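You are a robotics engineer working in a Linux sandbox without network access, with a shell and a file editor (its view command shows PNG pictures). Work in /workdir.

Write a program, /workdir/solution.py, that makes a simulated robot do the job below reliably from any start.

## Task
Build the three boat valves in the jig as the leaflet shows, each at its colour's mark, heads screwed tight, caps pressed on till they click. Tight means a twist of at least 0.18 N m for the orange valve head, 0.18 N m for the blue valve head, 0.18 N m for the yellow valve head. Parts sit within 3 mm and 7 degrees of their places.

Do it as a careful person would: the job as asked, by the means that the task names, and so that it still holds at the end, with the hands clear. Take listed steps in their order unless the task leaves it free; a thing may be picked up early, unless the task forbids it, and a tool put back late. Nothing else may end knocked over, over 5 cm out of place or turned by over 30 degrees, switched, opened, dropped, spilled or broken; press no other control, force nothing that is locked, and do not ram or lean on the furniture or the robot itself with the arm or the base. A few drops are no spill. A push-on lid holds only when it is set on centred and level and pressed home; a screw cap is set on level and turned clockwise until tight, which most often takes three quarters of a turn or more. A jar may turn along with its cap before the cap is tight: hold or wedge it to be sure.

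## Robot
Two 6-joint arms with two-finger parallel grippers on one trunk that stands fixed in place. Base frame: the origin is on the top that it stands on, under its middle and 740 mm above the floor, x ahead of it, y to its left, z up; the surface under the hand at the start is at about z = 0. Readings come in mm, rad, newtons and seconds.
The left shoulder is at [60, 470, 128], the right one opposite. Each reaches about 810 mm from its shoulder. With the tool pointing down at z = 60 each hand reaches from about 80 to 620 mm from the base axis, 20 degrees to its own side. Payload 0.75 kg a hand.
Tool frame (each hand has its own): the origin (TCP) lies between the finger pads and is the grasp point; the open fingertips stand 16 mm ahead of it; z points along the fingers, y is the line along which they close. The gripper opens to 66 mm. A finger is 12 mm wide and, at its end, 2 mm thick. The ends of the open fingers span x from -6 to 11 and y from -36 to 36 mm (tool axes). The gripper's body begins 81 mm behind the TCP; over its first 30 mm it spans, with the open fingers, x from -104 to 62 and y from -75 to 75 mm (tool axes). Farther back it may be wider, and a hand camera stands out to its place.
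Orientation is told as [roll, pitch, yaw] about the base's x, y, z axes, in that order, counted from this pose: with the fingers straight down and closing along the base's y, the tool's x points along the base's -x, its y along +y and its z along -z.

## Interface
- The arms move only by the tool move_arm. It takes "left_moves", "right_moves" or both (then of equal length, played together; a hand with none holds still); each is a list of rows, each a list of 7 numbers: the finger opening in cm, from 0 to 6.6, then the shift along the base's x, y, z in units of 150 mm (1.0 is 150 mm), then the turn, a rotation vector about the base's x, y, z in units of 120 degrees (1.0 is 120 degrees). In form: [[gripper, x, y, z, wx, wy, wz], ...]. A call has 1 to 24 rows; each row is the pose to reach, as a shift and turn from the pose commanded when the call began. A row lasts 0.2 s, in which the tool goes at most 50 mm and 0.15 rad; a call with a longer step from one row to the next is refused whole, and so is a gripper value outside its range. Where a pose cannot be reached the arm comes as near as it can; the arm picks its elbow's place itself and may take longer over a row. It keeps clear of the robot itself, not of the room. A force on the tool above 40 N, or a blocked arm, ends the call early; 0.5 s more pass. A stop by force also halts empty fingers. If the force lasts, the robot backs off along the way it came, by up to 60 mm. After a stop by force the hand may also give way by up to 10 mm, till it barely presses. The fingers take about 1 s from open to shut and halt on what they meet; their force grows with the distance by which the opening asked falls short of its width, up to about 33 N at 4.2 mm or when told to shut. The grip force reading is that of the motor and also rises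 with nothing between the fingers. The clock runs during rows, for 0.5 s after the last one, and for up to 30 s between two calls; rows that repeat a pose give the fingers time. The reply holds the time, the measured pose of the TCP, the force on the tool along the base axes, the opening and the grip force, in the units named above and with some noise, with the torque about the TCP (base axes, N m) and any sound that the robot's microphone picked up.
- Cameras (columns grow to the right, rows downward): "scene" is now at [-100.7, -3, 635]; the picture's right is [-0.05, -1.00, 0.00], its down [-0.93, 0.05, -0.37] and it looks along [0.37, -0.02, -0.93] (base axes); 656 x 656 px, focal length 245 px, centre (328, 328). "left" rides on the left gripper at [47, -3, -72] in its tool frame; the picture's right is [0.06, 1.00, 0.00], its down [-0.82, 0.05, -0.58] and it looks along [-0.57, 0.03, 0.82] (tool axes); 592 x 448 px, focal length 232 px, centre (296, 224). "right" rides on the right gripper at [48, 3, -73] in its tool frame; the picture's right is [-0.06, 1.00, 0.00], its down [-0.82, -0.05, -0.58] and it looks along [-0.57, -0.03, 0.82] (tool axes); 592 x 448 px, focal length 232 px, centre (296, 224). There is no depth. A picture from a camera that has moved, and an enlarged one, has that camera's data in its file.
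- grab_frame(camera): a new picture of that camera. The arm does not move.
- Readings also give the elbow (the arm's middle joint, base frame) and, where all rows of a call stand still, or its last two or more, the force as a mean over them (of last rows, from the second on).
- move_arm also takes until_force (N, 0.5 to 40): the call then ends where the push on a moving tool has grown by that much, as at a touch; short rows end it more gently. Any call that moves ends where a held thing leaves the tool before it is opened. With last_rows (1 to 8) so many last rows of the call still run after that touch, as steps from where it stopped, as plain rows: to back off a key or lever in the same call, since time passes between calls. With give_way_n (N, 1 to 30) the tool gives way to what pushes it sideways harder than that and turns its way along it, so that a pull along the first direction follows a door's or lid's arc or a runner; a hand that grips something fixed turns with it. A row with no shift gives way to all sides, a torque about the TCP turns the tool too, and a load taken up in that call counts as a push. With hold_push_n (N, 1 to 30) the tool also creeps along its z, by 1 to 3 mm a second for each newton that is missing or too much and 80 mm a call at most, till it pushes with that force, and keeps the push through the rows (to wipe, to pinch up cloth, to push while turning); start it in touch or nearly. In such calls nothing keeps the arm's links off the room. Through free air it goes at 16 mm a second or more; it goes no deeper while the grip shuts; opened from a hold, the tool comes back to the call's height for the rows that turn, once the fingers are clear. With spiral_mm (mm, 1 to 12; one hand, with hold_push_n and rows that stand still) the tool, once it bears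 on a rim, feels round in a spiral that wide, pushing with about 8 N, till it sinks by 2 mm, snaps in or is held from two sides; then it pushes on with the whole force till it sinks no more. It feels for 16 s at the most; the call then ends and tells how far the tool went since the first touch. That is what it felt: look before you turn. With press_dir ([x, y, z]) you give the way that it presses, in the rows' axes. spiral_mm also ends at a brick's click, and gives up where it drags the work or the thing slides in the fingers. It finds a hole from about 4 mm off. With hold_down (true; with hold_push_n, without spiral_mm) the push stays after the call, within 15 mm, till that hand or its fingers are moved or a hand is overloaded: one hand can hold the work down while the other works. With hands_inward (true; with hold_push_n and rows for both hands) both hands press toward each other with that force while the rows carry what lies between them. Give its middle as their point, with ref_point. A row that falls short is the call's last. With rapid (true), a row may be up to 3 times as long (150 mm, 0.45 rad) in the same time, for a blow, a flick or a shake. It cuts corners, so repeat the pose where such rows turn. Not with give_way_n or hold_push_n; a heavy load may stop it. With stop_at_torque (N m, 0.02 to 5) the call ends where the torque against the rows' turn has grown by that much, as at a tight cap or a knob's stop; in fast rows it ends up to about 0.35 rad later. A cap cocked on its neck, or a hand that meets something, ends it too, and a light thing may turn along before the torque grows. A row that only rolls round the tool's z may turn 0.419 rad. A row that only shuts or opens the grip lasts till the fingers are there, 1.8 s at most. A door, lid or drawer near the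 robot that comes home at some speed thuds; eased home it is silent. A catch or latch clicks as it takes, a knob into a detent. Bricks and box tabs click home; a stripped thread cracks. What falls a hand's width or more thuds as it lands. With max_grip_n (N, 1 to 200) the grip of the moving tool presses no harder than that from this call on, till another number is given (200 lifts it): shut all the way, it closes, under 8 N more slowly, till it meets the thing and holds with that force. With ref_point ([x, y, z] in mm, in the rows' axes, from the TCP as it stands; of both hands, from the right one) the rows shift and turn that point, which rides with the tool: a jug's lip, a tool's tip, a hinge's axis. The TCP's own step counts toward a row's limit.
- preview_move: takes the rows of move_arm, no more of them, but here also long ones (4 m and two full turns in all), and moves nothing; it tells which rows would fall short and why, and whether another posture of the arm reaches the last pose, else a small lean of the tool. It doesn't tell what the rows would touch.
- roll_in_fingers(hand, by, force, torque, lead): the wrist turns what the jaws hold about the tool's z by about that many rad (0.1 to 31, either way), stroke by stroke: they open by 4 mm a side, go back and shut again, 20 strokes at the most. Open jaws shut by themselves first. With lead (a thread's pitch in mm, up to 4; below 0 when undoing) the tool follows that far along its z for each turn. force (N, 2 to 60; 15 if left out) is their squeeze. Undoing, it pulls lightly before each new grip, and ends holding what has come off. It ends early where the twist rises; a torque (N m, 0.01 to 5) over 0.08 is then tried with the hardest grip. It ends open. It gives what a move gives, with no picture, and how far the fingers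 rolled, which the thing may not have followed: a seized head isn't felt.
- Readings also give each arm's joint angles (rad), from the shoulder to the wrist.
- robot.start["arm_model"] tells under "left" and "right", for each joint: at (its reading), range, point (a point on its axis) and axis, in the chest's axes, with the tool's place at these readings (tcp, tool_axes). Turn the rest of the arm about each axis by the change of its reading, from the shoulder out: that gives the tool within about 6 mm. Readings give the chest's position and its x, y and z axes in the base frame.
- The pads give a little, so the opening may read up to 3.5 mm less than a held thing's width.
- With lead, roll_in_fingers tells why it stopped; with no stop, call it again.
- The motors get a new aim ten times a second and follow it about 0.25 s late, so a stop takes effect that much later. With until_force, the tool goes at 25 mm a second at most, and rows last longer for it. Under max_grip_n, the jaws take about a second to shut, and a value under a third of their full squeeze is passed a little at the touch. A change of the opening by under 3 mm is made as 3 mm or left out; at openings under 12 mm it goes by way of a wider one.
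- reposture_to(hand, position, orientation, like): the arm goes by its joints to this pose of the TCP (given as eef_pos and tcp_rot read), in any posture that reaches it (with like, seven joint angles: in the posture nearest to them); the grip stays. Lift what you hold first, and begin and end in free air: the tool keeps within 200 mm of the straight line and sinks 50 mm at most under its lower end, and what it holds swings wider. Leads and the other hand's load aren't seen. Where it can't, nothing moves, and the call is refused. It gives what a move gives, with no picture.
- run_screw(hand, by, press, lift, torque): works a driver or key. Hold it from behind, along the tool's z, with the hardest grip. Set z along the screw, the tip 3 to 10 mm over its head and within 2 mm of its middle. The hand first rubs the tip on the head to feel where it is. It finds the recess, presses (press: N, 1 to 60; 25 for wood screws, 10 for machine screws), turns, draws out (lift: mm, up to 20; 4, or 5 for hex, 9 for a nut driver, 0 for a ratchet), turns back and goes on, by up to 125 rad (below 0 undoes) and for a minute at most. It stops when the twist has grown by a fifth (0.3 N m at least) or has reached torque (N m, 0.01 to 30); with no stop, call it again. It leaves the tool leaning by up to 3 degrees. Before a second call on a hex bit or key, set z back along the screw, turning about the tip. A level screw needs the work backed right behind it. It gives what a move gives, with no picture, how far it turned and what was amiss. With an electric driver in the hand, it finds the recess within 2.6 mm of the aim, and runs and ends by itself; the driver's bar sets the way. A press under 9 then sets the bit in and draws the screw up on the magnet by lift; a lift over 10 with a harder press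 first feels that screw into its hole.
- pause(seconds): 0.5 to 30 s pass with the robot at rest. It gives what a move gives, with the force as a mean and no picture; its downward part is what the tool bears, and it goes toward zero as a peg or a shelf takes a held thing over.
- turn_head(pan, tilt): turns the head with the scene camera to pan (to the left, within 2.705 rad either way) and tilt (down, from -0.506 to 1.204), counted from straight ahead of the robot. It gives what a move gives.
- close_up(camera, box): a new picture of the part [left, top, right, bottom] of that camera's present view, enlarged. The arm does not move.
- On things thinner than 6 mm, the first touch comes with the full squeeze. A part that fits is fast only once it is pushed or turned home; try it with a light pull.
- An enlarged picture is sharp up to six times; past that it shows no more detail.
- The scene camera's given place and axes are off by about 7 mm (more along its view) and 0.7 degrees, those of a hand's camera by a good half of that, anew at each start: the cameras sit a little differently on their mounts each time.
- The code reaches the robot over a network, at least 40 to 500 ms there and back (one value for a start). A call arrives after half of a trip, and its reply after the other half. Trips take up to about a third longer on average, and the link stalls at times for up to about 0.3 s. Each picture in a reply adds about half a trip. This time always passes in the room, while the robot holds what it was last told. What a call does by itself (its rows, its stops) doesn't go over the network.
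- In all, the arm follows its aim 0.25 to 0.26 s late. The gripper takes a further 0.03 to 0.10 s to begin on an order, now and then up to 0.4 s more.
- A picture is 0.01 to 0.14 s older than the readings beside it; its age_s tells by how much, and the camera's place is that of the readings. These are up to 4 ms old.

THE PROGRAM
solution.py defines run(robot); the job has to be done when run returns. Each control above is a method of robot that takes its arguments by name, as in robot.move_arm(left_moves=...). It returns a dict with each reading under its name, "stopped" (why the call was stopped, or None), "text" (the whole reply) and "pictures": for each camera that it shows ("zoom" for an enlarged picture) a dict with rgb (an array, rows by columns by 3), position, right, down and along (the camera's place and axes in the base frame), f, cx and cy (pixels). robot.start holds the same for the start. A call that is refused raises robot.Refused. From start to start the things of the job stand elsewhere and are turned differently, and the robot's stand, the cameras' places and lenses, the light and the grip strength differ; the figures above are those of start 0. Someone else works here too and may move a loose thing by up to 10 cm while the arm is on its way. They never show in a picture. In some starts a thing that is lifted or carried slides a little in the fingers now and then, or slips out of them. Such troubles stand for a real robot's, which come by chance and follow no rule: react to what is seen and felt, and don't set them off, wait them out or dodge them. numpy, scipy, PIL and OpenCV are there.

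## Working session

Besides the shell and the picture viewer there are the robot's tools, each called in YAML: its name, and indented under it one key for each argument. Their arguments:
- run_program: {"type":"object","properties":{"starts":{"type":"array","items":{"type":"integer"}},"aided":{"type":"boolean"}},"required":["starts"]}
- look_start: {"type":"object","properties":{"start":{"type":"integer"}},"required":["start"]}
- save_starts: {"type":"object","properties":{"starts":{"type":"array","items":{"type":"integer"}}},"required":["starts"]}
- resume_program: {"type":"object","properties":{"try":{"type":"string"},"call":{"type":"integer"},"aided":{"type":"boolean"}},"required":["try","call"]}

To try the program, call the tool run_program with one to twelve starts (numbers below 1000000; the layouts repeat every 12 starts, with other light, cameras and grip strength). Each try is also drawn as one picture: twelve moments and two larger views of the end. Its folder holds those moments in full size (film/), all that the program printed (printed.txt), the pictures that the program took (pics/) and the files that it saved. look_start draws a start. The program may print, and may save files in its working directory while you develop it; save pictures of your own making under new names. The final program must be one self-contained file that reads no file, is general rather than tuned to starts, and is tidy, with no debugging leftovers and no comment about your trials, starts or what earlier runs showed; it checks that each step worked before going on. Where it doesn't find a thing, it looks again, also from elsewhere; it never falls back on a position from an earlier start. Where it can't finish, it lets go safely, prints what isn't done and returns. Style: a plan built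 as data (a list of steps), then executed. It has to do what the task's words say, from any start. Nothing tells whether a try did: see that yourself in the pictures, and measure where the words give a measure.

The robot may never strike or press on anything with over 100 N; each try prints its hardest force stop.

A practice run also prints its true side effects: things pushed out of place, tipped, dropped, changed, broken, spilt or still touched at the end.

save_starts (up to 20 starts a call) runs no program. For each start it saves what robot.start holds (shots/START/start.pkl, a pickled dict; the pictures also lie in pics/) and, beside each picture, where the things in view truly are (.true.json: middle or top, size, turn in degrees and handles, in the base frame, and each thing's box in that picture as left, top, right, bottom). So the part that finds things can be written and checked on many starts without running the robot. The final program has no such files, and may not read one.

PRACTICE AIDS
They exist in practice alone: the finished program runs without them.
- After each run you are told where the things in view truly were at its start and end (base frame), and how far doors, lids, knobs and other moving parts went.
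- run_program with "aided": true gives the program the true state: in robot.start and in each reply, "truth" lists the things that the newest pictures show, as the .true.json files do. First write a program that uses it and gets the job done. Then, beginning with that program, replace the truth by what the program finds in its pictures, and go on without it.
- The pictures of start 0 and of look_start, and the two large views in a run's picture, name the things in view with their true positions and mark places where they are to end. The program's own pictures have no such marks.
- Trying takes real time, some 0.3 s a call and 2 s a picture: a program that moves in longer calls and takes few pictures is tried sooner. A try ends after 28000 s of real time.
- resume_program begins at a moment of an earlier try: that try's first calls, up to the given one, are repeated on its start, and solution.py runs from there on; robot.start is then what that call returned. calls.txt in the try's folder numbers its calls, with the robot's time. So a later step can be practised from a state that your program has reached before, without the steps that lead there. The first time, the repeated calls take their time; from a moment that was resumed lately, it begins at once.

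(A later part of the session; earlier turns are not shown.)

run_program:
  starts: [112,113,114,115,116,117,118,119,120,121,122,123]
  aided: true

```text
start 112: the program ran to its end; ended at 1911 s after 1301 calls; force stops 0; side effects: none; picture: runs/038_start112/film.png
truly, at the start (base frame, mm): orange valve base middle [442.0, 187.0, 17.0], turned -1.0 degrees; white poppet middle [110.0, 292.0, 13.0], turned 70.0 degrees; black seal middle [174.0, 85.0, 4.0], turned 11.0 degrees; blue valve base middle [358.0, -36.0, 17.0], turned 179.0 degrees; white poppet middle [278.0, 323.0, 13.0], turned 178.0 degrees; black seal middle [447.0, 286.0, 4.0], turned -169.0 degrees; yellow valve base middle [200.0, 486.0, 17.0], turned -115.0 degrees; white poppet middle [440.0, 83.0, 13.0], turned 108.0 degrees; black seal middle [559.0, 421.0, 4.0], turned -139.0 degrees; orange valve head middle [380.0, -122.0, 14.0], turned -73.0 degrees; orange dust cap middle [322.0, -267.0, 8.0], turned 89.0 degrees; blue valve head middle [90.0, -72.0, 14.0], turned 66.0 degrees; blue dust cap middle [482.0, -223.0, 8.0], turned 145.0 degrees; yellow valve head middle [187.0, -21.0, 14.0], turned -11.0 degrees; yellow dust cap middle [200.0, -188.0, 8.0], turned -134.0 degrees; leaflet middle [605.0, 52.0, 133.0], turned -88.0 degrees
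truly, at the end (base frame, mm): orange valve base middle [271.0, 144.0, 30.0], turned 90.0 degrees; black seal middle [270.0, 145.0, 35.0], turned 27.0 degrees; blue valve base middle [269.0, 50.0, 30.0], turned 89.0 degrees; black seal middle [269.0, 51.0, 35.0], turned -137.0 degrees; yellow valve base middle [269.0, -46.0, 30.0], turned 90.0 degrees; black seal middle [270.0, -46.0, 35.0], turned 148.0 degrees; orange valve head middle [271.0, 144.0, 53.0], turned -150.0 degrees; orange dust cap middle [271.0, 144.0, 63.0], turned 148.0 degrees; blue valve head middle [269.0, 50.0, 53.0], turned 60.0 degrees; blue dust cap middle [269.0, 50.0, 63.0], turned -96.0 degrees; yellow valve head middle [269.0, -46.0, 53.0], turned 41.0 degrees; yellow dust cap middle [269.0, -46.0, 63.0], turned -134.0 degrees
 undone [] calls 1301 real 2281

start 113: the program ran to its end; ended at 3872 s after 2419 calls; force stops 0; side effects: none; picture: runs/038_start113/film.png
truly, at the start (base frame, mm): orange valve base middle [351.0, 259.0, 17.0], turned -23.0 degrees; white poppet middle [454.0, 484.0, 13.0], turned -180.0 degrees; black seal middle [233.0, 236.0, 4.0], turned 144.0 degrees; blue valve base middle [370.0, -77.0, 17.0], turned 69.0 degrees; white poppet middle [187.0, 90.0, 13.0], turned 92.0 degrees; black seal middle [406.0, 120.0, 4.0], turned 22.0 degrees; yellow valve base middle [122.0, 6.0, 17.0], turned 98.0 degrees; white poppet middle [210.0, 168.0, 13.0], turned 119.0 degrees; black seal middle [493.0, 340.0, 4.0], turned 39.0 degrees; orange valve head middle [412.0, -170.0, 14.0], turned 41.0 degrees; orange dust cap middle [369.0, -313.0, 8.0], turned -34.0 degrees; blue valve head middle [34.0, -94.0, 14.0], turned -65.0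 degrees; blue dust cap middle [487.0, -258.0, 8.0], turned -134.0 degrees; yellow valve head middle [284.0, -197.0, 14.0], turned -83.0 degrees; yellow dust cap middle [221.0, -275.0, 8.0], turned -89.0 degrees; leaflet middle [602.0, 1.0, 133.0], turned -91.0 degrees
truly, at the end (base frame, mm): orange valve base middle [271.0, 94.0, 30.0], turned -90.0 degrees; blue valve base middle [270.0, -1.0, 30.0], turned 90.0 degrees; white poppet middle [400.0, -251.0, 9.0], turned -61.0 degrees; black seal middle [406.0, 120.0, 4.0], turned 22.0 degrees; yellow valve base middle [355.0, -113.0, 27.0], turned 58.0 degrees; black seal middle [269.0, -1.0, 35.0], turned -21.0 degrees; orange valve head middle [271.0, 94.0, 53.0], turned 126.0 degrees; orange dust cap middle [271.0, 94.0, 63.0], turned 25.0 degrees; blue valve head middle [270.0, -1.0, 53.0], turned -27.0 degrees; blue dust cap middle [270.0, -1.0, 63.0], turned -20.0 degrees; yellow valve head middle [284.0, -197.0, 14.0], turned -83.0 degrees; yellow dust cap middle [221.0, -275.0, 8.0], turned -89.0 degrees
The yellow valve's poppet, attempt 8: the yellow valve is not in its pocket
The yellow valve's poppet, attempt 9: the yellow valve is not in its pocket
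The yellow valve's poppet, attempt 10: the yellow valve is not in its pocket
The orange valve's head, attempt 1: the fingers do not get round the orange head
The yellow valve's poppet, attempt 1: the yellow valve is not in its pocket
The yellow valve's poppet, attempt 2: the yellow valve is not in its pocket
The yellow valve's poppet, attempt 3: the yellow valve is not in its pocket
The yellow valve's poppet, attempt 4: the yellow valve is not in its pocket
The yellow valve's poppet, attempt 5: the yellow valve is not in its pocket
The yellow valve's poppet, attempt 6: the yellow valve is not in its pocket
The yellow valve's poppet, attempt 7: the yellow valve is not in its pocket
The yellow valve's poppet, attempt 8: the yellow valve is not in its pocket
The yellow valve's poppet, attempt 9: the yellow valve is not in its pocket
The yellow valve's poppet, attempt 10: the yellow valve is not in its pocket undone [('poppet', 'yellow'), ('seal', 'yellow'), ('poppet', 'yellow'), ('head', 'yellow'), ('cap', 'yellow'), ('cap', 'yellow')] calls 2419 real 3409

start 114: the program ran to its end; ended at 1821 s after 1161 calls; force stops 0; side effects: none; picture: runs/038_start114/film.png
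truly, at the start (base frame, mm): orange valve base middle [162.0, -8.0, 17.0], turned 168.0 degrees; white poppet middle [93.0, 50.0, 13.0], turned -37.0 degrees; black seal middle [218.0, 313.0, 4.0], turned 16.0 degrees; blue valve base middle [363.0, 84.0, 17.0], turned -155.0 degrees; white poppet middle [444.0, 42.0, 13.0], turned -129.0 degrees; black seal middle [290.0, 469.0, 4.0], turned -115.0 degrees; yellow valve base middle [157.0, 227.0, 17.0], turned 176.0 degrees; white poppet middle [489.0, 325.0, 13.0], turned -138.0 degrees; black seal middle [429.0, 366.0, 4.0], turned -92.0 degrees; orange valve head middle [397.0, -51.0, 14.0], turned 42.0 degrees; orange dust cap middle [279.0, -303.0, 8.0], turned -80.0 degrees; blue valve head middle [77.0, -120.0, 14.0], turned -69.0 degrees; blue dust cap middle [463.0, -301.0, 8.0], turned 121.0 degrees; yellow valve head middle [216.0, -262.0, 14.0], turned -88.0 degrees; yellow dust cap middle [365.0, -341.0, 8.0], turned 101.0 degrees; leaflet middle [621.0, 26.0, 133.0], turned -93.0 degrees
truly, at the end (base frame, mm): orange valve base middle [271.0, 95.0, 30.0], turned -91.0 degrees; black seal middle [270.0, 95.0, 35.0], turned 1.0 degrees; blue valve base middle [270.0, -1.0, 30.0], turned -90.0 degrees; black seal middle [270.0, -1.0, 35.0], turned 173.0 degrees; yellow valve base middle [270.0, -96.0, 30.0], turned 90.0 degrees; black seal middle [271.0, -96.0, 35.0], turned -167.0 degrees; orange valve head middle [271.0, 95.0, 53.0], turned 35.0 degrees; orange dust cap middle [271.0, 95.0, 63.0], turned -34.0 degrees; blue valve head middle [270.0, -1.0, 53.0], turned -76.0 degrees; blue dust cap middle [270.0, -1.0, 63.0], turned 167.0 degrees; yellow valve head middle [270.0, -96.0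, 53.0], turned -92.0 degrees; yellow dust cap middle [270.0, -96.0, 63.0], turned 132.0 degrees
 undone [] calls 1161 real 2145

start 115: the program ran to its end; ended at 1756 s after 1324 calls; force stops 0; side effects: none; picture: runs/038_start115/film.png
truly, at the start (base frame, mm): orange valve base middle [465.0, 202.0, 17.0], turned 104.0 degrees; white poppet middle [394.0, 267.0, 13.0], turned 176.0 degrees; black seal middle [590.0, 259.0, 4.0], turned -115.0 degrees; blue valve base middle [151.0, -105.0, 17.0], turned 109.0 degrees; white poppet middle [428.0, -89.0, 13.0], turned -126.0 degrees; black seal middle [169.0, 337.0, 4.0], turned -160.0 degrees; yellow valve base middle [197.0, 187.0, 17.0], turned -59.0 degrees; white poppet middle [295.0, 113.0, 13.0], turned 125.0 degrees; black seal middle [374.0, 89.0, 4.0], turned -24.0 degrees; orange valve head middle [404.0, -208.0, 14.0], turned -113.0 degrees; orange dust cap middle [245.0, -441.0, 8.0], turned 107.0 degrees; blue valve head middle [157.0, -220.0, 14.0], turned 117.0 degrees; blue dust cap middle [261.0, -560.0, 8.0], turned 130.0 degrees; yellow valve head middle [350.0, -335.0, 14.0], turned -7.0 degrees; yellow dust cap middle [129.0, -307.0, 8.0], turned 101.0 degrees; leaflet middle [609.0, -76.0, 133.0], turned -90.0 degrees
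truly, at the end (base frame, mm): orange valve base middle [270.0, -6.0, 30.0], turned 90.0 degrees; white poppet middle [270.0, -195.0, 46.0], turned 97.0 degrees; black seal middle [269.0, -196.0, 35.0], turned -131.0 degrees; blue valve base middle [270.0, -101.0, 30.0], turned 90.0 degrees; white poppet middle [271.0, -6.0, 46.0], turned -117.0 degrees; black seal middle [269.0, -101.0, 35.0], turned 171.0 degrees; yellow valve base middle [269.0, -196.0, 30.0], turned -90.0 degrees; white poppet middle [268.0, -101.0, 46.0], turned 111.0 degrees; black seal middle [269.0, -5.0, 35.0], turned 22.0 degrees; orange valve head middle [270.0, -6.0, 53.0], turned -105.0 degrees; orange dust cap middle [270.0, -6.0, 63.0], turned 152.0 degrees; blue valve head middle [270.0, -101.0, 53.0], turned 97.0 degrees; blue dust cap middle [270.0, -101.0, 63.0], turned -139.0 degrees; yellow valve head middle [269.0, -196.0, 53.0], turned 2.0 degrees; yellow dust cap middle [269.0, -196.0, 63.0], turned 87.0 degrees
The orange valve's seal, attempt 1: the black seal is not where it was undone [] calls 1324 real 2128

start 116: the program ran to its end; ended at 1588 s after 1208 calls; force stops 0; side effects: none; picture: runs/038_start116/film.png
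truly, at the start (base frame, mm): orange valve base middle [381.0, 403.0, 17.0], turned 173.0 degrees; white poppet middle [296.0, 124.0, 13.0], turned -118.0 degrees; black seal middle [-43.0, 215.0, 4.0], turned -61.0 degrees; blue valve base middle [146.0, 114.0, 17.0], turned 141.0 degrees; white poppet middle [140.0, 243.0, 13.0], turned 97.0 degrees; black seal middle [225.0, 415.0, 4.0], turned 92.0 degrees; yellow valve base middle [307.0, -88.0, 17.0], turned 176.0 degrees; white poppet middle [201.0, 343.0, 13.0], turned -19.0 degrees; black seal middle [413.0, 213.0, 4.0], turned 21.0 degrees; orange valve head middle [323.0, -263.0, 14.0], turned -159.0 degrees; orange dust cap middle [193.0, -502.0, 8.0], turned -56.0 degrees; blue valve head middle [58.0, -265.0, 14.0], turned -152.0 degrees; blue dust cap middle [228.0, -321.0, 8.0], turned -101.0 degrees; yellow valve head middle [142.0, -308.0, 14.0], turned -103.0 degrees; yellow dust cap middle [190.0, -384.0, 8.0], turned -4.0 degrees; leaflet middle [508.0, -144.0, 133.0], turned -82.0 degrees
truly, at the end (base frame, mm): orange valve base middle [170.0, -5.0, 30.0], turned 90.0 degrees; white poppet middle [171.0, -4.0, 46.0], turned -115.0 degrees; blue valve base middle [171.0, -100.0, 30.0], turned 90.0 degrees; white poppet middle [171.0, -99.0, 46.0], turned 110.0 degrees; black seal middle [171.0, -195.0, 35.0], turned 32.0 degrees; yellow valve base middle [170.0, -195.0, 30.0], turned -91.0 degrees; white poppet middle [171.0, -195.0, 46.0], turned -26.0 degrees; orange valve head middle [170.0, -5.0, 53.0], turned -149.0 degrees; orange dust cap middle [170.0, -5.0, 63.0], turned 35.0 degrees; blue valve head middle [171.0, -100.0, 53.0], turned -172.0 degrees; blue dust cap middle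 [171.0, -100.0, 63.0], turned -73.0 degrees; yellow valve head middle [170.0, -195.0, 53.0], turned -94.0 degrees; yellow dust cap middle [170.0, -195.0, 63.0], turned 40.0 degrees; leaflet middle [508.0, -144.0, 133.0], turned -82.0 degrees
The yellow valve's poppet, attempt 1: the white poppet is not where it was undone [] calls 1208 real 2010

start 117: the program ran to its end; ended at 1741 s after 1267 calls; force stops 0; side effects: none; picture: runs/038_start117/film.png
truly, at the start (base frame, mm): orange valve base middle [273.0, 141.0, 17.0], turned -171.0 degrees; white poppet middle [365.0, 204.0, 13.0], turned -171.0 degrees; black seal middle [457.0, 443.0, 4.0], turned 38.0 degrees; blue valve base middle [365.0, -66.0, 17.0], turned 117.0 degrees; white poppet middle [375.0, 258.0, 13.0], turned -154.0 degrees; black seal middle [149.0, 7.0, 4.0], turned 58.0 degrees; yellow valve base middle [175.0, 172.0, 17.0], turned 174.0 degrees; white poppet middle [299.0, 252.0, 13.0], turned 130.0 degrees; black seal middle [411.0, 355.0, 4.0], turned -121.0 degrees; orange valve head middle [392.0, -300.0, 14.0], turned -8.0 degrees; orange dust cap middle [247.0, -364.0, 8.0], turned 71.0 degrees; blue valve head middle [183.0, -174.0, 14.0], turned 69.0 degrees; blue dust cap middle [320.0, -390.0, 8.0], turned 111.0 degrees; yellow valve head middle [388.0, -155.0, 14.0], turned 118.0 degrees; yellow dust cap middle [63.0, -209.0, 8.0], turned 72.0 degrees; leaflet middle [586.0, -137.0, 133.0], turned -98.0 degrees
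truly, at the end (base frame, mm): orange valve base middle [270.0, 45.0, 30.0], turned -92.0 degrees; black seal middle [269.0, -145.0, 35.0], turned -41.0 degrees; blue valve base middle [270.0, -51.0, 30.0], turned 90.0 degrees; black seal middle [269.0, -51.0, 35.0], turned 49.0 degrees; yellow valve base middle [269.0, -145.0, 30.0], turned 89.0 degrees; black seal middle [270.0, 45.0, 35.0], turned -174.0 degrees; orange valve head middle [270.0, 45.0, 53.0], turned 1.0 degrees; orange dust cap middle [270.0, 45.0, 63.0], turned 131.0 degrees; blue valve head middle [270.0, -51.0, 53.0], turned 124.0 degrees; blue dust cap middle [270.0, -51.0, 63.0], turned 156.0 degrees; yellow valve head middle [269.0, -145.0, 53.0], turned 109.0 degrees; yellow dust cap middle [269.0, -145.0, 63.0], turned 42.0 degrees; leaflet middle [586.0, -137.0, 133.0], turned -98.0 degrees
 undone [] calls 1267 real 2084

start 118: the program ran to its end; ended at 1727 s after 1304 calls; force stops 0; side effects: none; picture: runs/038_start118/film.png
truly, at the start (base frame, mm): orange valve base middle [566.0, 274.0, 17.0], turned -59.0 degrees; white poppet middle [260.0, 398.0, 13.0], turned 147.0 degrees; black seal middle [157.0, 343.0, 4.0], turned 152.0 degrees; blue valve base middle [360.0, 9.0, 17.0], turned 117.0 degrees; white poppet middle [146.0, 6.0, 13.0], turned 65.0 degrees; black seal middle [72.0, 234.0, 4.0], turned 23.0 degrees; yellow valve base middle [282.0, 150.0, 17.0], turned 65.0 degrees; white poppet middle [199.0, 128.0, 13.0], turned 31.0 degrees; black seal middle [405.0, 480.0, 4.0], turned -105.0 degrees; orange valve head middle [390.0, -140.0, 14.0], turned -179.0 degrees; orange dust cap middle [313.0, -414.0, 8.0], turned -6.0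 degrees; blue valve head middle [46.0, -229.0, 14.0], turned 133.0 degrees; blue dust cap middle [377.0, -320.0, 8.0], turned 37.0 degrees; yellow valve head middle [281.0, -245.0, 14.0], turned 105.0 degrees; yellow dust cap middle [214.0, -415.0, 8.0], turned -96.0 degrees; leaflet middle [602.0, -31.0, 133.0], turned -81.0 degrees
truly, at the end (base frame, mm): orange valve base middle [270.0, 45.0, 30.0], turned 89.0 degrees; black seal middle [270.0, 46.0, 35.0], turned 152.0 degrees; blue valve base middle [270.0, -50.0, 30.0], turned 89.0 degrees; black seal middle [270.0, -50.0, 35.0], turned -33.0 degrees; yellow valve base middle [270.0, -146.0, 30.0], turned 90.0 degrees; black seal middle [270.0, -146.0, 35.0], turned 157.0 degrees; orange valve head middle [270.0, 45.0, 53.0], turned -124.0 degrees; orange dust cap middle [270.0, 45.0, 63.0], turned 69.0 degrees; blue valve head middle [270.0, -50.0, 53.0], turned 99.0 degrees; blue dust cap middle [270.0, -50.0, 63.0], turned 68.0 degrees; yellow valve head middle [270.0, -146.0, 53.0], turned 100.0 degrees; yellow dust cap middle [270.0, -146.0, 63.0], turned -49.0 degrees
The yellow valve's base, attempt 1: the yellow base does not go into place undone [] calls 1304 real 2124

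start 119: the program ran to its end; ended at 2431 s after 1429 calls; force stops 0; side effects: none; picture: runs/038_start119/film.png
truly, at the start (base frame, mm): orange valve base middle [127.0, 47.0, 17.0], turned -125.0 degrees; white poppet middle [421.0, 204.0, 13.0], turned -28.0 degrees; black seal middle [442.0, 363.0, 4.0], turned 101.0 degrees; blue valve base middle [358.0, 120.0, 17.0], turned 101.0 degrees; white poppet middle [302.0, 227.0, 13.0], turned -67.0 degrees; black seal middle [587.0, 336.0, 4.0], turned 11.0 degrees; yellow valve base middle [155.0, 155.0, 17.0], turned 85.0 degrees; white poppet middle [443.0, 436.0, 13.0], turned 69.0 degrees; black seal middle [182.0, 378.0, 4.0], turned -120.0 degrees; orange valve head middle [367.0, -102.0, 14.0], turned -158.0 degrees; orange dust cap middle [289.0, -195.0, 8.0], turned 70.0 degrees; blue valve head middle [106.0, -271.0, 14.0], turned -114.0 degrees; blue dust cap middle [427.0, -237.0, 8.0], turned -61.0 degrees; yellow valve head middle [208.0, -178.0, 14.0], turned -114.0 degrees; yellow dust cap middle [226.0, -338.0, 8.0], turned 134.0 degrees; leaflet middle [629.0, 53.0, 133.0], turned -91.0 degrees
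truly, at the end (base frame, mm): orange valve base middle [270.0, 95.0, 30.0], turned -90.0 degrees; black seal middle [270.0, 0.0, 35.0], turned 38.0 degrees; blue valve base middle [270.0, 0.0, 30.0], turned 90.0 degrees; black seal middle [270.0, -95.0, 35.0], turned -29.0 degrees; yellow valve base middle [270.0, -96.0, 30.0], turned 90.0 degrees; black seal middle [270.0, 96.0, 35.0], turned -138.0 degrees; orange valve head middle [270.0, 95.0, 53.0], turned -167.0 degrees; orange dust cap middle [270.0, 95.0, 63.0], turned 103.0 degrees; blue valve head middle [270.0, 0.0, 53.0], turned -136.0 degrees; blue dust cap middle [270.0, 0.0, 63.0], turned -31.0 degrees; yellow valve head middle [270.0, -96.0, 53.0], turned -120.0 degrees; yellow dust cap middle [270.0, -96.0, 63.0], turned 164.0 degrees
The yellow valve's base, attempt 1: the yellow base does not go into place
The yellow valve's base, attempt 2: the yellow base does not go into place
The yellow valve's seal, attempt 1: the left hand was stopped: stopped in row 8 (left hand): the held thing left the tool; the commanded pose is now t undone [] calls 1429 real 2796

start 120: the program ran to its end; ended at 2282 s after 1724 calls; force stops 1, the hardest at 46 N; side effects: boat head yellow on the floor; picture: runs/038_start120/film.png
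truly, at the start (base frame, mm): orange valve base middle [385.0, 188.0, 17.0], turned -25.0 degrees; white poppet middle [172.0, 328.0, 13.0], turned 159.0 degrees; black seal middle [459.0, 332.0, 4.0], turned -30.0 degrees; blue valve base middle [271.0, 82.0, 17.0], turned -100.0 degrees; white poppet middle [537.0, 220.0, 13.0], turned -67.0 degrees; black seal middle [183.0, -89.0, 4.0], turned 14.0 degrees; yellow valve base middle [321.0, 298.0, 17.0], turned -136.0 degrees; white poppet middle [357.0, -106.0, 13.0], turned 150.0 degrees; black seal middle [446.0, 32.0, 4.0], turned 75.0 degrees; orange valve head middle [374.0, -223.0, 14.0], turned 15.0 degrees; orange dust cap middle [185.0, -406.0, 8.0], turned -57.0 degrees; blue valve head middle [95.0, -220.0, 14.0], turned -54.0 degrees; blue dust cap middle [365.0, -407.0, 8.0], turned 79.0 degrees; yellow valve head middle [416.0, -337.0, 14.0], turned 126.0 degrees; yellow dust cap middle [286.0, -435.0, 8.0], turned -5.0 degrees; leaflet middle [626.0, -37.0, 133.0], turned -87.0 degrees
truly, at the end (base frame, mm): orange valve base middle [269.0, -6.0, 30.0], turned -90.0 degrees; black seal middle [269.0, -195.0, 35.0], turned 36.0 degrees; blue valve base middle [269.0, -100.0, 30.0], turned -91.0 degrees; white poppet middle [234.0, -120.0, 27.0], turned 137.0 degrees; yellow valve base middle [269.0, -195.0, 30.0], turned 89.0 degrees; orange valve head middle [269.0, -6.0, 53.0], turned 42.0 degrees; orange dust cap middle [269.0, -6.0, 63.0], turned -14.0 degrees; blue valve head middle [269.0, -100.0, 53.0], turned -76.0 degrees; blue dust cap middle [269.0, -100.0, 63.0], turned 124.0 degrees; yellow dust cap middle [286.0, -435.0, 8.0], turned -5.0 degrees
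The yellow valve's base, attempt 1: the yellow base is not where it was
The yellow valve's seal, attempt 1: the right hand was stopped: stopped in row 4 (right hand): the held thing left the tool; the commanded pose is now
The yellow valve's seal, attempt 2: the black seal has slid in the fingers
The yellow valve's seal, attempt 3: the black seal has slid in the fingers
The yellow valve's seal, attempt 4: the right hand was stopped: stopped in row 10 (right hand): the held thing left the tool; the commanded pose is no
The yellow valve's seal, attempt 5: the black seal is not where it was set
The yellow valve's seal, attempt 6: the right hand was stopped: stopped in row 5 (right hand): the force on the tool passed its limit at 46 N (the rea
The yellow valve's head, attempt 1: the yellow head is not where it was set
The yellow valve's head, attempt 2: no head for the yellow valve is to be seen
The yellow valve's head, attempt 1: no head for the yellow valve is to be seen undone [('head', 'yellow'), ('cap', 'yellow'), ('cap', 'yellow')] calls 1724 real 2735

start 121: the program ran to its end; ended at 1702 s after 1266 calls; force stops 0; side effects: none; picture: runs/038_start121/film.png
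truly, at the start (base frame, mm): orange valve base middle [181.0, 94.0, 17.0], turned 12.0 degrees; white poppet middle [413.0, 131.0, 13.0], turned -43.0 degrees; black seal middle [360.0, 285.0, 4.0], turned 55.0 degrees; blue valve base middle [532.0, 446.0, 17.0], turned 129.0 degrees; white poppet middle [431.0, 204.0, 13.0], turned -2.0 degrees; black seal middle [375.0, 47.0, 4.0], turned -4.0 degrees; yellow valve base middle [227.0, 264.0, 17.0], turned 141.0 degrees; white poppet middle [343.0, 401.0, 13.0], turned -50.0 degrees; black seal middle [265.0, 361.0, 4.0], turned -143.0 degrees; orange valve head middle [381.0, -145.0, 14.0], turned -168.0 degrees; orange dust cap middle [251.0, -276.0, 8.0], turned 128.0 degrees; blue valve head middle [112.0, -260.0, 14.0], turned 113.0 degrees; blue dust cap middle [320.0, -331.0, 8.0], turned 118.0 degrees; yellow valve head middle [168.0, -182.0, 14.0], turned -100.0 degrees; yellow dust cap middle [159.0, -347.0, 8.0], turned -61.0 degrees; leaflet middle [630.0, -6.0, 133.0], turned -91.0 degrees
truly, at the end (base frame, mm): orange valve base middle [270.0, 96.0, 30.0], turned 90.0 degrees; black seal middle [270.0, 96.0, 35.0], turned 43.0 degrees; blue valve base middle [270.0, 1.0, 30.0], turned 90.0 degrees; black seal middle [271.0, -95.0, 35.0], turned -105.0 degrees; yellow valve base middle [270.0, -95.0, 30.0], turned 89.0 degrees; black seal middle [270.0, 1.0, 35.0], turned -161.0 degrees; orange valve head middle [270.0, 96.0, 53.0], turned 174.0 degrees; orange dust cap middle [270.0, 96.0, 63.0], turned 174.0 degrees; blue valve head middle [270.0, 1.0, 53.0], turned 93.0 degrees; blue dust cap middle [270.0, 1.0, 63.0], turned 147.0 degrees; yellow valve head middle [270.0, -95.0, 53.0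], turned -120.0 degrees; yellow dust cap middle [270.0, -95.0, 63.0], turned -60.0 degrees
The orange valve's seal, attempt 1: the left hand was stopped: stopped in row 12 (left hand): the held thing left the tool; the commanded pose is now 
The yellow valve's seal, attempt 1: the right hand was stopped: stopped in row 9 (right hand): the held thing left the tool; the commanded pose is now
The yellow valve's seal, attempt 2: the black seal is not where it was set undone [] calls 1266 real 2077

start 122: the program ran to its end; ended at 1685 s after 1265 calls; force stops 0; side effects: none; picture: runs/038_start122/film.png
truly, at the start (base frame, mm): orange valve base middle [382.0, 276.0, 17.0], turned -100.0 degrees; white poppet middle [399.0, 415.0, 13.0], turned 161.0 degrees; black seal middle [91.0, -32.0, 4.0], turned 149.0 degrees; blue valve base middle [383.0, -41.0, 17.0], turned -83.0 degrees; white poppet middle [234.0, 326.0, 13.0], turned -1.0 degrees; black seal middle [204.0, 264.0, 4.0], turned -75.0 degrees; yellow valve base middle [358.0, 77.0, 17.0], turned 100.0 degrees; white poppet middle [141.0, 133.0, 13.0], turned -99.0 degrees; black seal middle [203.0, 485.0, 4.0], turned 132.0 degrees; orange valve head middle [412.0, -151.0, 14.0], turned -31.0 degrees; orange dust cap middle [360.0, -398.0, 8.0], turned 108.0 degrees; blue valve head middle [191.0, -181.0, 14.0], turned 107.0 degrees; blue dust cap middle [587.0, -304.0, 8.0], turned 35.0 degrees; yellow valve head middle [420.0, -252.0, 14.0], turned -90.0 degrees; yellow dust cap middle [164.0, -334.0, 8.0], turned -152.0 degrees; leaflet middle [602.0, -10.0, 133.0], turned -84.0 degrees
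truly, at the end (base frame, mm): orange valve base middle [270.0, 95.0, 30.0], turned -91.0 degrees; black seal middle [269.0, -96.0, 35.0], turned 136.0 degrees; blue valve base middle [269.0, 1.0, 30.0], turned -90.0 degrees; yellow valve base middle [269.0, -95.0, 30.0], turned 89.0 degrees; black seal middle [270.0, 95.0, 35.0], turned 7.0 degrees; orange valve head middle [270.0, 95.0, 53.0], turned -53.0 degrees; orange dust cap middle [270.0, 95.0, 63.0], turned -177.0 degrees; blue valve head middle [269.0, 1.0, 53.0], turned 100.0 degrees; blue dust cap middle [269.0, 1.0, 63.0], turned -177.0 degrees; yellow valve head middle [269.0, -95.0, 53.0], turned -67.0 degrees; yellow dust cap middle [269.0, -95.0, 63.0], turned -152.0 degrees
The blue valve's base, attempt 1: the right hand was stopped: stopped in row 4 (right hand): the held thing left the tool; the commanded pose is now t
The blue valve's base, attempt 2: the blue base has slid in the fingers
The blue valve's cap, attempt 1: the blue cap has slid in the fingers undone [] calls 1265 real 2036

start 123: the program ran to its end; ended at 1927 s after 1307 calls; force stops 0; side effects: none; picture: runs/038_start123/film.png
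truly, at the start (base frame, mm): orange valve base middle [135.0, -49.0, 17.0], turned -92.0 degrees; white poppet middle [420.0, 127.0, 13.0], turned 115.0 degrees; black seal middle [405.0, 200.0, 4.0], turned 0.0 degrees; blue valve base middle [229.0, 358.0, 17.0], turned 135.0 degrees; white poppet middle [333.0, 109.0, 13.0], turned 58.0 degrees; black seal middle [236.0, 209.0, 4.0], turned -28.0 degrees; yellow valve base middle [437.0, -1.0, 17.0], turned 25.0 degrees; white poppet middle [452.0, 341.0, 13.0], turned 42.0 degrees; black seal middle [386.0, 313.0, 4.0], turned -152.0 degrees; orange valve head middle [426.0, -218.0, 14.0], turned 78.0 degrees; orange dust cap middle [441.0, -449.0, 8.0], turned 41.0 degrees; blue valve head middle [194.0, -294.0, 14.0], turned -176.0 degrees; blue dust cap middle [287.0, -297.0, 8.0], turned -94.0 degrees; yellow valve head middle [165.0, -199.0, 14.0], turned 71.0 degrees; yellow dust cap middle [227.0, -412.0, 8.0], turned 29.0 degrees; leaflet middle [619.0, -101.0, 133.0], turned -89.0 degrees
truly, at the end (base frame, mm): orange valve base middle [271.0, 45.0, 30.0], turned -91.0 degrees; black seal middle [269.0, -145.0, 35.0], turned -63.0 degrees; blue valve base middle [270.0, -50.0, 30.0], turned 90.0 degrees; black seal middle [269.0, -50.0, 35.0], turned -74.0 degrees; yellow valve base middle [269.0, -145.0, 30.0], turned 89.0 degrees; black seal middle [270.0, 46.0, 35.0], turned 162.0 degrees; orange valve head middle [271.0, 45.0, 53.0], turned 101.0 degrees; orange dust cap middle [271.0, 45.0, 63.0], turned 132.0 degrees; blue valve head middle [270.0, -50.0, 53.0], turned 178.0 degrees; blue dust cap middle [270.0, -50.0, 63.0], turned -78.0 degrees; yellow valve head middle [269.0,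 -145.0, 53.0], turned 65.0 degrees; yellow dust cap middle [269.0, -145.0, 63.0], turned 74.0 degrees
The blue valve's poppet, attempt 1: the right hand was stopped: stopped in row 7 (right hand): the held thing left the tool; the commanded pose is now
The orange valve's seal, attempt 1: the black seal has slid in the fingers undone [] calls 1307 real 2279
```

```bash
cd /workdir && cat pr.sh ev.sh hist.py && grep -n "^The \|=====" runs/038_start113/notes.txt | cut -c1-170 | head -60
```

```text
sed -e "s/'//g; s/\.0\([],]\)/\1/g; s/  */ /g; s/\[ /[/g" runs/$1*/notes.txt | cut -c1-${2:-170}
# usage: ev.sh run pattern before after [width]
sh pr.sh $1 ${5:-200} | grep -v "#.* jig\|jig off\|base off" | grep -B$3 -A$4 "$2"
import pickle, sys, numpy as np
run, a, b, side = sys.argv[1], int(sys.argv[2]), int(sys.argv[3]), sys.argv[4]
near = np.array([float(sys.argv[5]), float(sys.argv[6])])
L = pickle.load(open('runs/%s/log.pkl' % run, 'rb'))
for e in L:
    r = e['reply']
    if a <= e['n'] <= b and side + '_eef_pos' in r:
        rows = e['args'].get(side + '_moves')
        last = np.round(np.array(rows[-1]) * [10, 150, 150, 150, 120, 120, 120], 1).tolist() if rows else ''
        T = r.get('truth') or []
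        print(e['n'], '%.1f' % r['time'], len(rows or []), last, '|', r[side + '_eef_pos'], r[side + '_grip_width'], r[side + '_contact_force'], r[side + '_torque'][2], 'j6 %.3f' % r[side + '_joint angles'][6], r.get('heard') or '',
              [(t['name'].split()[-1][0], t['centre'], int(t['yaw']), t['tilt']) for t in T if np.hypot(*(np.array(t['centre'][:2]) - near)) < 35 and t['name'].split()[-1] in sys.argv[7:]])
41:[43] ===== base orange
67:[81] ===== base blue
97:[142] ===== base yellow
123:[178] ===== poppet orange
154:[214] ===== poppet blue
184:[248] ===== poppet yellow
239:The yellow valve's poppet, attempt 1: the yellow valve is not in its pocket
281:The yellow valve's poppet, attempt 2: the yellow valve is not in its pocket
324:The yellow valve's poppet, attempt 3: the yellow valve is not in its pocket
366:The yellow valve's poppet, attempt 4: the yellow valve is not in its pocket
410:The yellow valve's poppet, attempt 5: the yellow valve is not in its pocket
452:The yellow valve's poppet, attempt 6: the yellow valve is not in its pocket
493:The yellow valve's poppet, attempt 7: the yellow valve is not in its pocket
535:The yellow valve's poppet, attempt 8: the yellow valve is not in its pocket
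578:The yellow valve's poppet, attempt 9: the yellow valve is not in its pocket
620:The yellow valve's poppet, attempt 10: the yellow valve is not in its pocket
621:[1041] ===== seal orange
663:[1127] ===== seal blue
703:[1222] ===== seal yellow
704:[1222] ===== poppet orange
712:[1225] ===== head orange
725:The orange valve's head, attempt 1: the fingers do not get round the orange head
807:[1370] ===== poppet blue
816:[1374] ===== head blue
898:[1533] ===== poppet yellow
899:[1533] ===== head yellow
900:[1533] ===== cap orange
951:[1616] ===== cap blue
985:[1673] ===== cap yellow
986:[1673] ===== cap orange
995:[1677] ===== cap blue
1004:[1681] ===== cap yellow
1005:[1681] ===== poppet yellow
1035:The yellow valve's poppet, attempt 1: the yellow valve is not in its pocket
1076:The yellow valve's poppet, attempt 2: the yellow valve is not in its pocket
1118:The yellow valve's poppet, attempt 3: the yellow valve is not in its pocket
1161:The yellow valve's poppet, attempt 4: the yellow valve is not in its pocket
1206:The yellow valve's poppet, attempt 5: the yellow valve is not in its pocket
1248:The yellow valve's poppet, attempt 6: the yellow valve is not in its pocket
1291:The yellow valve's poppet, attempt 7: the yellow valve is not in its pocket
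1332:The yellow valve's poppet, attempt 8: the yellow valve is not in its pocket
1373:The yellow valve's poppet, attempt 9: the yellow valve is not in its pocket
1414:The yellow valve's poppet, attempt 10: the yellow valve is not in its pocket
1415:[2415] ===== seal yellow
1416:[2415] ===== poppet yellow
1417:[2415] ===== head yellow
1418:[2415] ===== cap yellow
1419:[2415] ===== cap yellow
```

```bash
cd /workdir && cat src/c_arm.py src/z_dev.py
```

```text
# ------------------------------------------------------------------ one arm

JOINTS = [0, 1, 3, 4, 5, 6]
OPEN = 66.0
ROW_UNITS = np.repeat([150, 120 * DEG], 3)
PLAY = np.array([3.0, 11.0, 6.0, 2.2, 1.5, 1.5]) / 1000        # half the lag that friction can hold
STIFFNESS = np.array([300.0, 345.0, 355.0, 76.0, 76.0, 9.5]) * 1000
SMALLEST_TURN = np.array([0.8, 0.8, 0.8, 1.5, 1.0, 3.0]) / 1000
STRAIGHTEST_ELBOW = 0.5
IDLE_PUSH = 1.5                                                # what the force reads on the way down in free air


def between(one, other, share):
    axes = turn(share * turn_of(other[:3, :3] @ one[:3, :3].T)) @ one[:3, :3]
    return frame(one[:3, 3] + share * (other[:3, 3] - one[:3, 3]), axes)


def gap(one, other):
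    """The shift and the turn, in base axes, from one pose to the other."""
    return np.r_[other[:3, 3] - one[:3, 3], turn_of(other[:3, :3] @ one[:3, :3].T)]


class Arm:
    """An arm's kinematics, corrected by calibration, and moves that allow for its joints' friction."""

    def __init__(self, robot, side):
        self.robot, self.side = robot, side
        model, chest = robot.start["arm_model"][side], np.array(robot.start["chest position"])
        self.zero, self.limits = np.array(model["at"])[JOINTS], np.array(model["range"])[JOINTS]
        self.pivots, axes = np.array(model["point"])[JOINTS] + chest, np.array(model["axis"])[JOINTS]
        self.axes = axes / np.linalg.norm(axes, axis=1)[:, None]
        self.rest = frame(model["tcp"] + chest, Rotation.from_matrix(np.transpose(model["tool_axes"])).as_matrix())
        self.shoulder = self.pivots[0, :2]
        self.offsets, self.mount_error = np.zeros(6), np.zeros(6)
        self.opening, self.play, self.preload = OPEN, PLAY.copy(), np.zeros(6)
        self.part, self.held, self.clicked = None, np.eye(4), False
        self.clockwise = -np.sign(self.axes[5, 2])
        self.take(robot.start)
        self.aim = self.joints
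        self.mount = inverse(self.forward(self.joints)) @ camera_of(robot.start["pictures"][side])

    def chain(self, joints):
        """The tool's pose and its Jacobian."""
        axes, place, columns = np.eye(3), np.zeros(3), []
        for axis, pivot, angle in zip(self.axes, self.pivots, joints - self.zero):
            columns.append((axes @ axis, axes @ pivot + place))
            step = turn(axis * angle)
            axes, place = axes @ step, place + axes @ (pivot - step @ pivot)
        pose = frame(place, axes) @ self.rest
        spins, pivots = np.moveaxis(columns, 1, 0)
        return pose, np.c_[np.cross(spins, pose[:3, 3] - pivots), spins].T

    def forward(self, joints):
        return self.chain(joints)[0]

    def solve(self, pose, joints):
        """The joint angles near the given ones that give a pose, or None."""
        for _ in range(20):
            now, jacobian = self.chain(joints)
            step = np.linalg.lstsq(jacobian, gap(now, pose), rcond=None)[0]
            joints = joints + step / max(1.0, np.abs(step).max() / 0.4)
            if np.abs(step).max() < 1e-4:
                return joints
        return None

    def posture_near(self, tool, joints):
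        """The joint readings near the given ones that truly put the tool at a pose."""
        found = self.solve(tool, joints + self.offsets)
        if found is None:
            raise Trouble(f"the {self.side} hand cannot reach there")
        return found - self.offsets

    def toward(self, point):
        return heading(point[:2] - self.shoulder)

    def distance_to(self, pose):
        return float(np.linalg.norm(pose[:2, 3] - self.shoulder))

    def posture_for(self, tool):
        """The joint readings that truly put the tool at a pose, or None where that is out of easy reach."""
        swing = wrap(self.toward(carry(tool, (0, 0, -200))) - self.toward(carry(self.rest, (0, 0, -200))))
        roll = yaw_of(tool) - yaw_of(self.rest) - swing
        guess = self.zero + (swing * self.axes[0, 2], 0, 0, 0, 0, roll * self.axes[5, 2])
        joints = self.solve(tool, guess)
        if joints is None:
            return None
        joints = wrap(joints - self.offsets)
        within = (joints > self.limits[:, 0] + 0.12) & (joints < self.limits[:, 1] - 0.12)
        return joints if within.all() and joints[2] > STRAIGHTEST_ELBOW and joints[4] > 0.3 else None

    def take(self, reply):
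        """Takes in a reply. The TCP's place is read more finely than the joints, and refines them."""
        self.reply = reply
        self.clicked |= any(word in str(reply.get("heard")) for word in ("snap", "click"))
        joints = self.reading("joint angles")[JOINTS]
        pose, jacobian = self.chain(joints)
        self.joints = joints + np.linalg.pinv(jacobian[:3]) @ (self.reading("eef_pos") - pose[:3, 3])

    def reading(self, name):
        return np.array(self.reply[f"{self.side}_{name}"], float)

    @property
    def tool(self):
        return self.forward(self.joints + self.offsets)

    @property
    def width(self):
        return float(self.reading("grip_width"))

    @property
    def bearing(self):
        """How hard the tool bears down on something."""
        return self.reading("contact_force")[2] - IDLE_PUSH

    def eye(self, joints):
        return self.forward(joints + self.offsets) @ self.mount @ nudge(self.mount_error)

    def rows(self, aims):
        """Joint aims as the argument of a move. A turn runs on past half a turn."""
        origin, changes = self.forward(self.aim), [np.zeros(6)]
        for aim in aims:
            change = gap(origin, self.forward(aim))
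            if change[3:] @ changes[-1][3:] < -1:
                change[3:] *= 1 - 2 * np.pi / np.linalg.norm(change[3:])
            changes.append(change)
        return {f"{self.side}_moves": [[self.opening / 10, *(change / ROW_UNITS).tolist()] for change in changes[1:]]}

    def allows(self, tool):
        """Whether the arm can come down on a pose, and a little round it, without meeting the robot itself."""
        shifts = ((0, 0, 40), (5, 5, -5), (5, -5, -5), (-5, -5, -5), (-5, 5, -5))
        postures = [self.posture_for(frame(shift) @ tool) for shift in shifts]
        if any(posture is None for posture in postures):
            return False
        way = list(np.linspace(self.aim, postures[0], 8)[1:-1])
        short = self.robot.preview_move(**self.rows(way + postures)).get(f"{self.side} hand would fall short", "")
        note("preview", short[:150])
        return all(int(row) <= len(way) for row in re.findall(r"\d+", short.split("(")[0]))

    def send(self, aims, **options):
        """Plays joint aims as rows. Raises Stopped if the robot ends the move early or stays far short."""
        for first in range(0, len(aims), 20):
            batch = aims[first:first + 20]
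            try:
                self.take(self.robot.move_arm(**self.rows(batch), **options))
            except self.robot.Refused as refusal:
                raise Trouble(f"the {self.side} hand's move was refused: {refusal}") from None
            self.aim = batch[-1]
            miss = np.linalg.norm(gap(self.forward(self.joints), self.forward(self.aim))[:3])
            short = "out of reach" in self.reply["text"] and miss > 18 and batch[-1] is aims[-1]
            if self.reply["stopped"] or short:
                self.aim, self.preload = self.joints, np.zeros(6)
                raise Stopped(f"the {self.side} hand was stopped: {self.reply['stopped'] or 'out of reach'}")

    def grip(self, opening, squeeze=200):
        """Opens or shuts the fingers, with the joints' aims eased so that the tool does not creep."""
        if self.preload.any():
            aim, self.preload = self.aim - self.preload, np.zeros(6)
            self.send([aim])
        self.opening = opening
        self.send([self.aim] * 3, **({} if opening else {"max_grip_n": squeeze}))

    def follow(self, postures, pace=30.0, rests=1):
        """Goes through joint postures at up to pace mm a row. Each joint's aim leads it by the
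        lag that its friction holds, which is learnt from the misses."""
        lag, before = self.aim - self.joints - self.preload, self.preload
        aims, last, preload = [self.aim], self.joints, self.preload
        for posture in postures:
            moving = np.abs(posture - last) > SMALLEST_TURN
            preload = np.where(moving, np.sign(posture - last) * self.play, preload)
            posture = np.where(moving, posture, last)
            start, end = last + lag + preload, posture + lag + preload
            size = np.abs(self.chain(last)[1] @ (posture - last)).reshape(2, 3)
            size = np.maximum(size, np.abs(self.chain(posture)[1] @ (posture - last)).reshape(2, 3))
            count = int(max(np.linalg.norm(size, axis=1) / (pace, 0.1))) + 1
            slack = np.linalg.norm(gap(self.forward(aims[-1]), self.forward(start))[:3])
            aims += [start + (end - start) * k / count for k in range(int(slack + pace < 47), count + 1)]
            last = posture
        short = np.abs(last - self.joints).max() < 0.08
        self.preload = preload
        self.send(aims[1:] + aims[-1:] * rests)
        if short:
            reversed_ = before * preload < 0
            self.play += 0.15 * reversed_ * np.sign(preload) * (last - self.joints)
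            self.play = np.clip(self.play, 0.4 * PLAY, 2 * PLAY)
            self.preload = np.sign(preload) * self.play

    def slide(self, goal, **options):
        """Moves the tool along a straight line."""
        start, postures = self.tool, [self.joints]
        count = int(np.linalg.norm(gap(start, goal)[:3]) / 25) + 1
        for k in range(count):
            postures.append(self.posture_near(between(start, goal, (k + 1) / count), postures[-1]))
        self.follow(postures[1:], **options)

    def rise(self, height):
        self.slide(lifted(self.tool, height), rests=2)

    def press(self, goal, most, step=1.5, till_click=False):
        """Goes straight down to a pose in small steps, pushing with up to most newtons, and eases off.
        The aim leads the joints by as much as the push bends them, so the tool does not drift.
        Returns the height that is left."""
        def posture_at(height):
            return self.posture_near(lifted(goal, height), self.joints)
        lag, push, moving, stalls = self.aim - self.joints, 0.0, 1.0, 0
        left = self.tool[2, 3] - goal[2, 3]
        track = []  # dev
        for _ in range(60):
            arrived = self.clicked if till_click else left < 2 and stalls > 2
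            if arrived or left < 0.4 or self.bearing > most or push > most + 10:
                break
            stride, moving = (step, moving) if push else (min(step, left), 1.0)
            posture = posture_at(left - moving * stride)
            if not push:
                way = posture - self.joints
                preload = np.where(np.abs(way) > SMALLEST_TURN, np.sign(way) * self.play, self.preload)
                lag, self.preload = lag + 0.55 * (preload - self.preload), preload
            down = -self.chain(self.joints)[1][2]
            give = down @ (down / STIFFNESS)
            aim = posture + lag + down / STIFFNESS * (push + (1 - moving) * stride / give)
            try:
                self.send([(self.aim + aim) / 2, aim, aim])
            except Stopped:
                return self.tool[2, 3] - goal[2, 3]
            sunk = left - (self.tool[2, 3] - goal[2, 3])
            left, moving = left - sunk, np.clip(sunk / stride, 0, 1)
            if push or self.bearing > 2:
                push = max(push + (stride - sunk) / give, 0)
                lag += 0.4 * (posture_at(left) - self.joints)
            else:
                lag += 0.7 * (posture - self.joints)
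            stalls = stalls + 1 if moving < 0.25 and push else 0
            track.append("%.1f/%.0f/%.0f/%.1f" % (left, push, self.bearing, apart(goal, self.tool)))  # dev
        note("press", *track)
        if push > 1:
            self.send([self.joints + lag] * 2)
        return left

    def land(self, goal, within):
        """Comes down slowly on a pose, and again from above till friction lets the tool land close enough.
        Returns the height that is left."""
        for attempt in range(5):
            if attempt:
                self.rise(10)
            self.slide(lifted(goal, 6), pace=4)
            left = self.press(goal, 5)
            if apart(self.tool, goal) < within * (1 + 0.15 * attempt) and left > -1.5:
                break
        return left

    def roll(self, angle, pace=0.4, push=0, **options):
        """Turns the wrist clockwise by an angle, while the tool pushes down with push newtons.
        The turning shakes the other joints out of their friction's hold."""
        change, before = np.r_[np.zeros(5), self.clockwise * angle], self.joints
        count = int(abs(angle) / pace) + 1
        if push:
            options["hold_push_n"] = push
        self.send([self.aim + change * min(k + 1, count) / count for k in range(count + 1)], **options)
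        eased = -np.sign(self.chain(self.joints)[1][2]) if push else (self.preload + before - self.joints) / self.play
        self.preload = np.r_[np.clip(eased[:5], -1, 1), np.sign(change[5])] * self.play


# ---- development wrapper
import pickle, time, traceback
from PIL import Image
np.set_printoptions(precision=2, suppress=True, linewidth=190)
LOG = []; DEV = {'n': 0, 'k': 0}
class Logged:
    def __init__(s, robot):
        s.r = robot; s.start = robot.start; s.Refused = robot.Refused; s.truth = robot.start.get('truth'); s.last = robot.start; DEV['robot'] = s
    def __getattr__(s, name):
        def call(**kw):
            r = getattr(s.r, name)(**kw); DEV['n'] += 1
            if r.get('truth'): s.truth = r['truth']
            if 'time' in r: s.last = r
            for p in r.get('pictures', {}).values(): DEV['pic'] = p
            LOG.append(dict(n=DEV['n'], call=name, args=kw, reply={k: v for k, v in r.items() if k != 'pictures'}))
            if r.get('stopped'): note('STOPPED', r['stopped'])
            if 'time' in r:
                rest = r['text'].split('head pan, tilt:')[-1].split('\n')[1:]
                if rest: note('TEXT', rest)
            return r
        return call
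def dump():
    if 'CK' not in globals(): pickle.dump(DEV['robot'].start, open('start.pkl', 'wb'))
    pickle.dump(LOG, open('log.pkl', 'wb')); pickle.dump(SHOTS, open('shots.pkl', 'wb'))
OUT = []
def print(*a):
    OUT.append(' '.join(str(x) for x in a)); open('notes.txt', 'a').write(OUT[-1] + '\n')
def note(*a):
    a = [x * [1, 1, 1, 1 / DEG, 1 / DEG, 1 / DEG] if isinstance(x, np.ndarray) and x.shape == (6,) else x for x in a]
    print('[%d]' % DEV['n'], *a)
def trace(tag, shot, fit, pieces=None):
    DEV['k'] += 1
    extra = ''
    T = DEV['robot'].truth
    if T and pieces is not None:
        T = T['things'] if isinstance(T, dict) else T
        w = tag.split(); c = [t for t in T if t['name'].split()[0] == w[-2:][0] and t['name'].split()[-1] == w[-1]]
        if c:
            m = carry(fit.pose, (0, 0, HEIGHT[w[-1]] / 2)); t = min(c, key=lambda t: np.linalg.norm(t['centre'] - m))
            extra = 'TRUE %s yaw %s tilt %s err %s' % (t['centre'], t['yaw'], t.get('tilt'), m - t['centre'])
    note('#%d' % DEV['k'], tag, 'sup %.2f n %d' % (fit.support, fit.count), fit.pose[:3, 3], 'yaw %.1f tilt %.1f' % (yaw_of(fit.pose) / DEG, tilt_of(fit.pose) / DEG), extra)
    im = np.clip(shot.rgb * (0.6 + 0.4 * shot.clear[..., None]), 0, 255).astype(np.uint8)
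    try:
        e = finger_edges(66) if tag == 'fingers' else shot.edges(pieces or jig_pieces(DEV['B'].room.pocket_of), fit.pose)
        for p in shot.project(e.points, fit.pose):
            if abs(p).max() < 3000: cv2.circle(im, (int(p[0] * 16 - 8), int(p[1] * 16 - 8)), 12, (255, 0, 255), -1, cv2.LINE_AA, 4)
    except Exception as x: print('trace', x)
    Image.fromarray(im).save('t%03d.jpg' % DEV['k'], quality=88)
def show_state(B):
    for a in B.arms: print(a.side, 'offsets', a.offsets / DEG, 'mount', a.mount_error * [1, 1, 1, 57.3, 57.3, 57.3], 'play', a.play * 1000)
    print('scene', B.calibration.scene_error * [1, 1, 1, 57.3, 57.3, 57.3], 'jig', B.calibration.jig_place * [1, 1, 1, 57.3])
    print('leaflet', None if B.room.leaflet is None else (B.room.leaflet[:2, 3], round(yaw_of(B.room.leaflet) / DEG, 1)), 'rail', B.room.rail)
    print('loose', [(str(p), np.round(p.pose[:2, 3]).tolist()) for p in B.room.loose])

def checkpoint(B):
    d = dict(arms=[{k: v for k, v in a.__dict__.items() if k not in ('robot', 'part', 'reply')} for a in B.arms],
             parts=[a.part and a.part.__dict__ for a in B.arms], state=B.calibration.state, root=B.calibration.root,
             loose=[p.__dict__ for p in B.room.loose], built={c: [p.__dict__ for p in v] for c, v in B.room.built.items()},
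             room={k: getattr(B.room, k) for k in ('pocket_of', 'leaflet', 'rail', 'misses', 'patches')}, lost=B.lost and B.lost.__dict__, upset=B.upset, balance=B.balance, n=DEV['n'], k=DEV['k'],
             last={k: v for k, v in DEV['robot'].last.items() if k != 'pictures'},
             over=dict(camera=B.overview.camera, focal=B.overview.focal, centre=B.overview.centre, size=B.overview.size))
    pickle.dump(d, open('ck_%d.pkl' % DEV['n'], 'wb'))
def restore(robot):
    import base64
    d = pickle.loads(base64.b64decode(CK)); B = Builder.__new__(Builder); B.robot = robot; B.arms = []
    def part(p):
        o = Part.__new__(Part); o.score = 1; o.seated = p['kind'] != 'seal' or p['pose'][2, 3] < 35; o.__dict__.update(p); return o
    for a, p in zip(d['arms'], d['parts']):
        A = Arm.__new__(Arm); A.__dict__.update(a); A.clicked = False; A.clockwise = -np.sign(A.axes[5, 2]); A.robot = robot; A.part = p and part(p); A.reply = d['last']; B.arms.append(A)
    B.calibration = Calibration(B.arms); B.calibration.state[:] = d['state']; B.calibration.root = d['root']
    B.room = Room(B.arms, B.calibration); B.room.__dict__.update(d['room']); B.room.loose = [part(p) for p in d['loose']]
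    B.room.built = {c: [part(p) for p in v] for c, v in d['built'].items()}; B.balance = d['balance']; B.lost = d.get('lost') and part(d['lost']); B.upset = d.get('upset', True)
    B.overview = Shot.__new__(Shot); B.overview.__dict__.update(d['over']); DEV.update(n=d['n'], k=d['k'], B=B); robot.last = d['last']
    return B
def tr(kind, near):
    c = [t for t in DEV['robot'].truth if t['name'].endswith(kind)]
    if not c: return None
    t = min(c, key=lambda t: np.linalg.norm(np.array(t['centre'][:2]) - near[:2])); return t['centre'], t['tilt'], t['yaw'], t['foot_top_z']
def force(arm):
    return arm.reading('mean force') if arm.side + '_mean force' in arm.reply else arm.reading('contact_force')
def stack(near):
    if not DEV['robot'].truth: return ''
    return [(t['name'].split()[-1], t['centre'], t['yaw'], t['tilt']) for t in DEV['robot'].truth if np.hypot(*(np.array(t['centre'][:2]) - near[:2])) < 30]
def history(first, side, near, kinds):
    for e in LOG:
        r = e['reply']
        if e['n'] > first and r.get('truth') and side + '_eef_pos' in r:
            print(e['n'], r[side + '_eef_pos'], r[side + '_grip_width'], r[side + '_grip_force'], r[side + '_contact_force'], r.get('heard') or '',
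                  [(t['name'].split()[-1], t['centre'], t['tilt']) for t in r['truth'] if t['name'].split()[-1] in kinds and np.hypot(*(np.array(t['centre'][:2]) - near[:2])) < 30])
SHOTS = []
_hand_shot = Observer.hand_shot
def hand_shot_logged(self, arm, *a, **k):
    shot = _hand_shot(self, arm, *a, **k); p = DEV['pic']
    SHOTS.append(dict(n=DEV['n'], k=DEV['k'], png=cv2.imencode('.png', np.asarray(p['rgb'], np.uint8))[1], pic={k: p[k] for k in ('f', 'cx', 'cy')}, camera=shot.camera.copy(),
                      balance=shot.balance, tool=arm.tool, width=arm.width, side=arm.side, truth=DEV['robot'].truth, jig=self.calibration.jig, pocket_of=dict(self.room.pocket_of),
                      part=arm.part and dict(arm.part.__dict__), held=arm.held.copy(), loose=[dict(p.__dict__) for p in self.room.loose],
                      built={c: [dict(p.__dict__) for p in v] for c, v in self.room.built.items()}))
    return shot
Observer.hand_shot = hand_shot_logged
```

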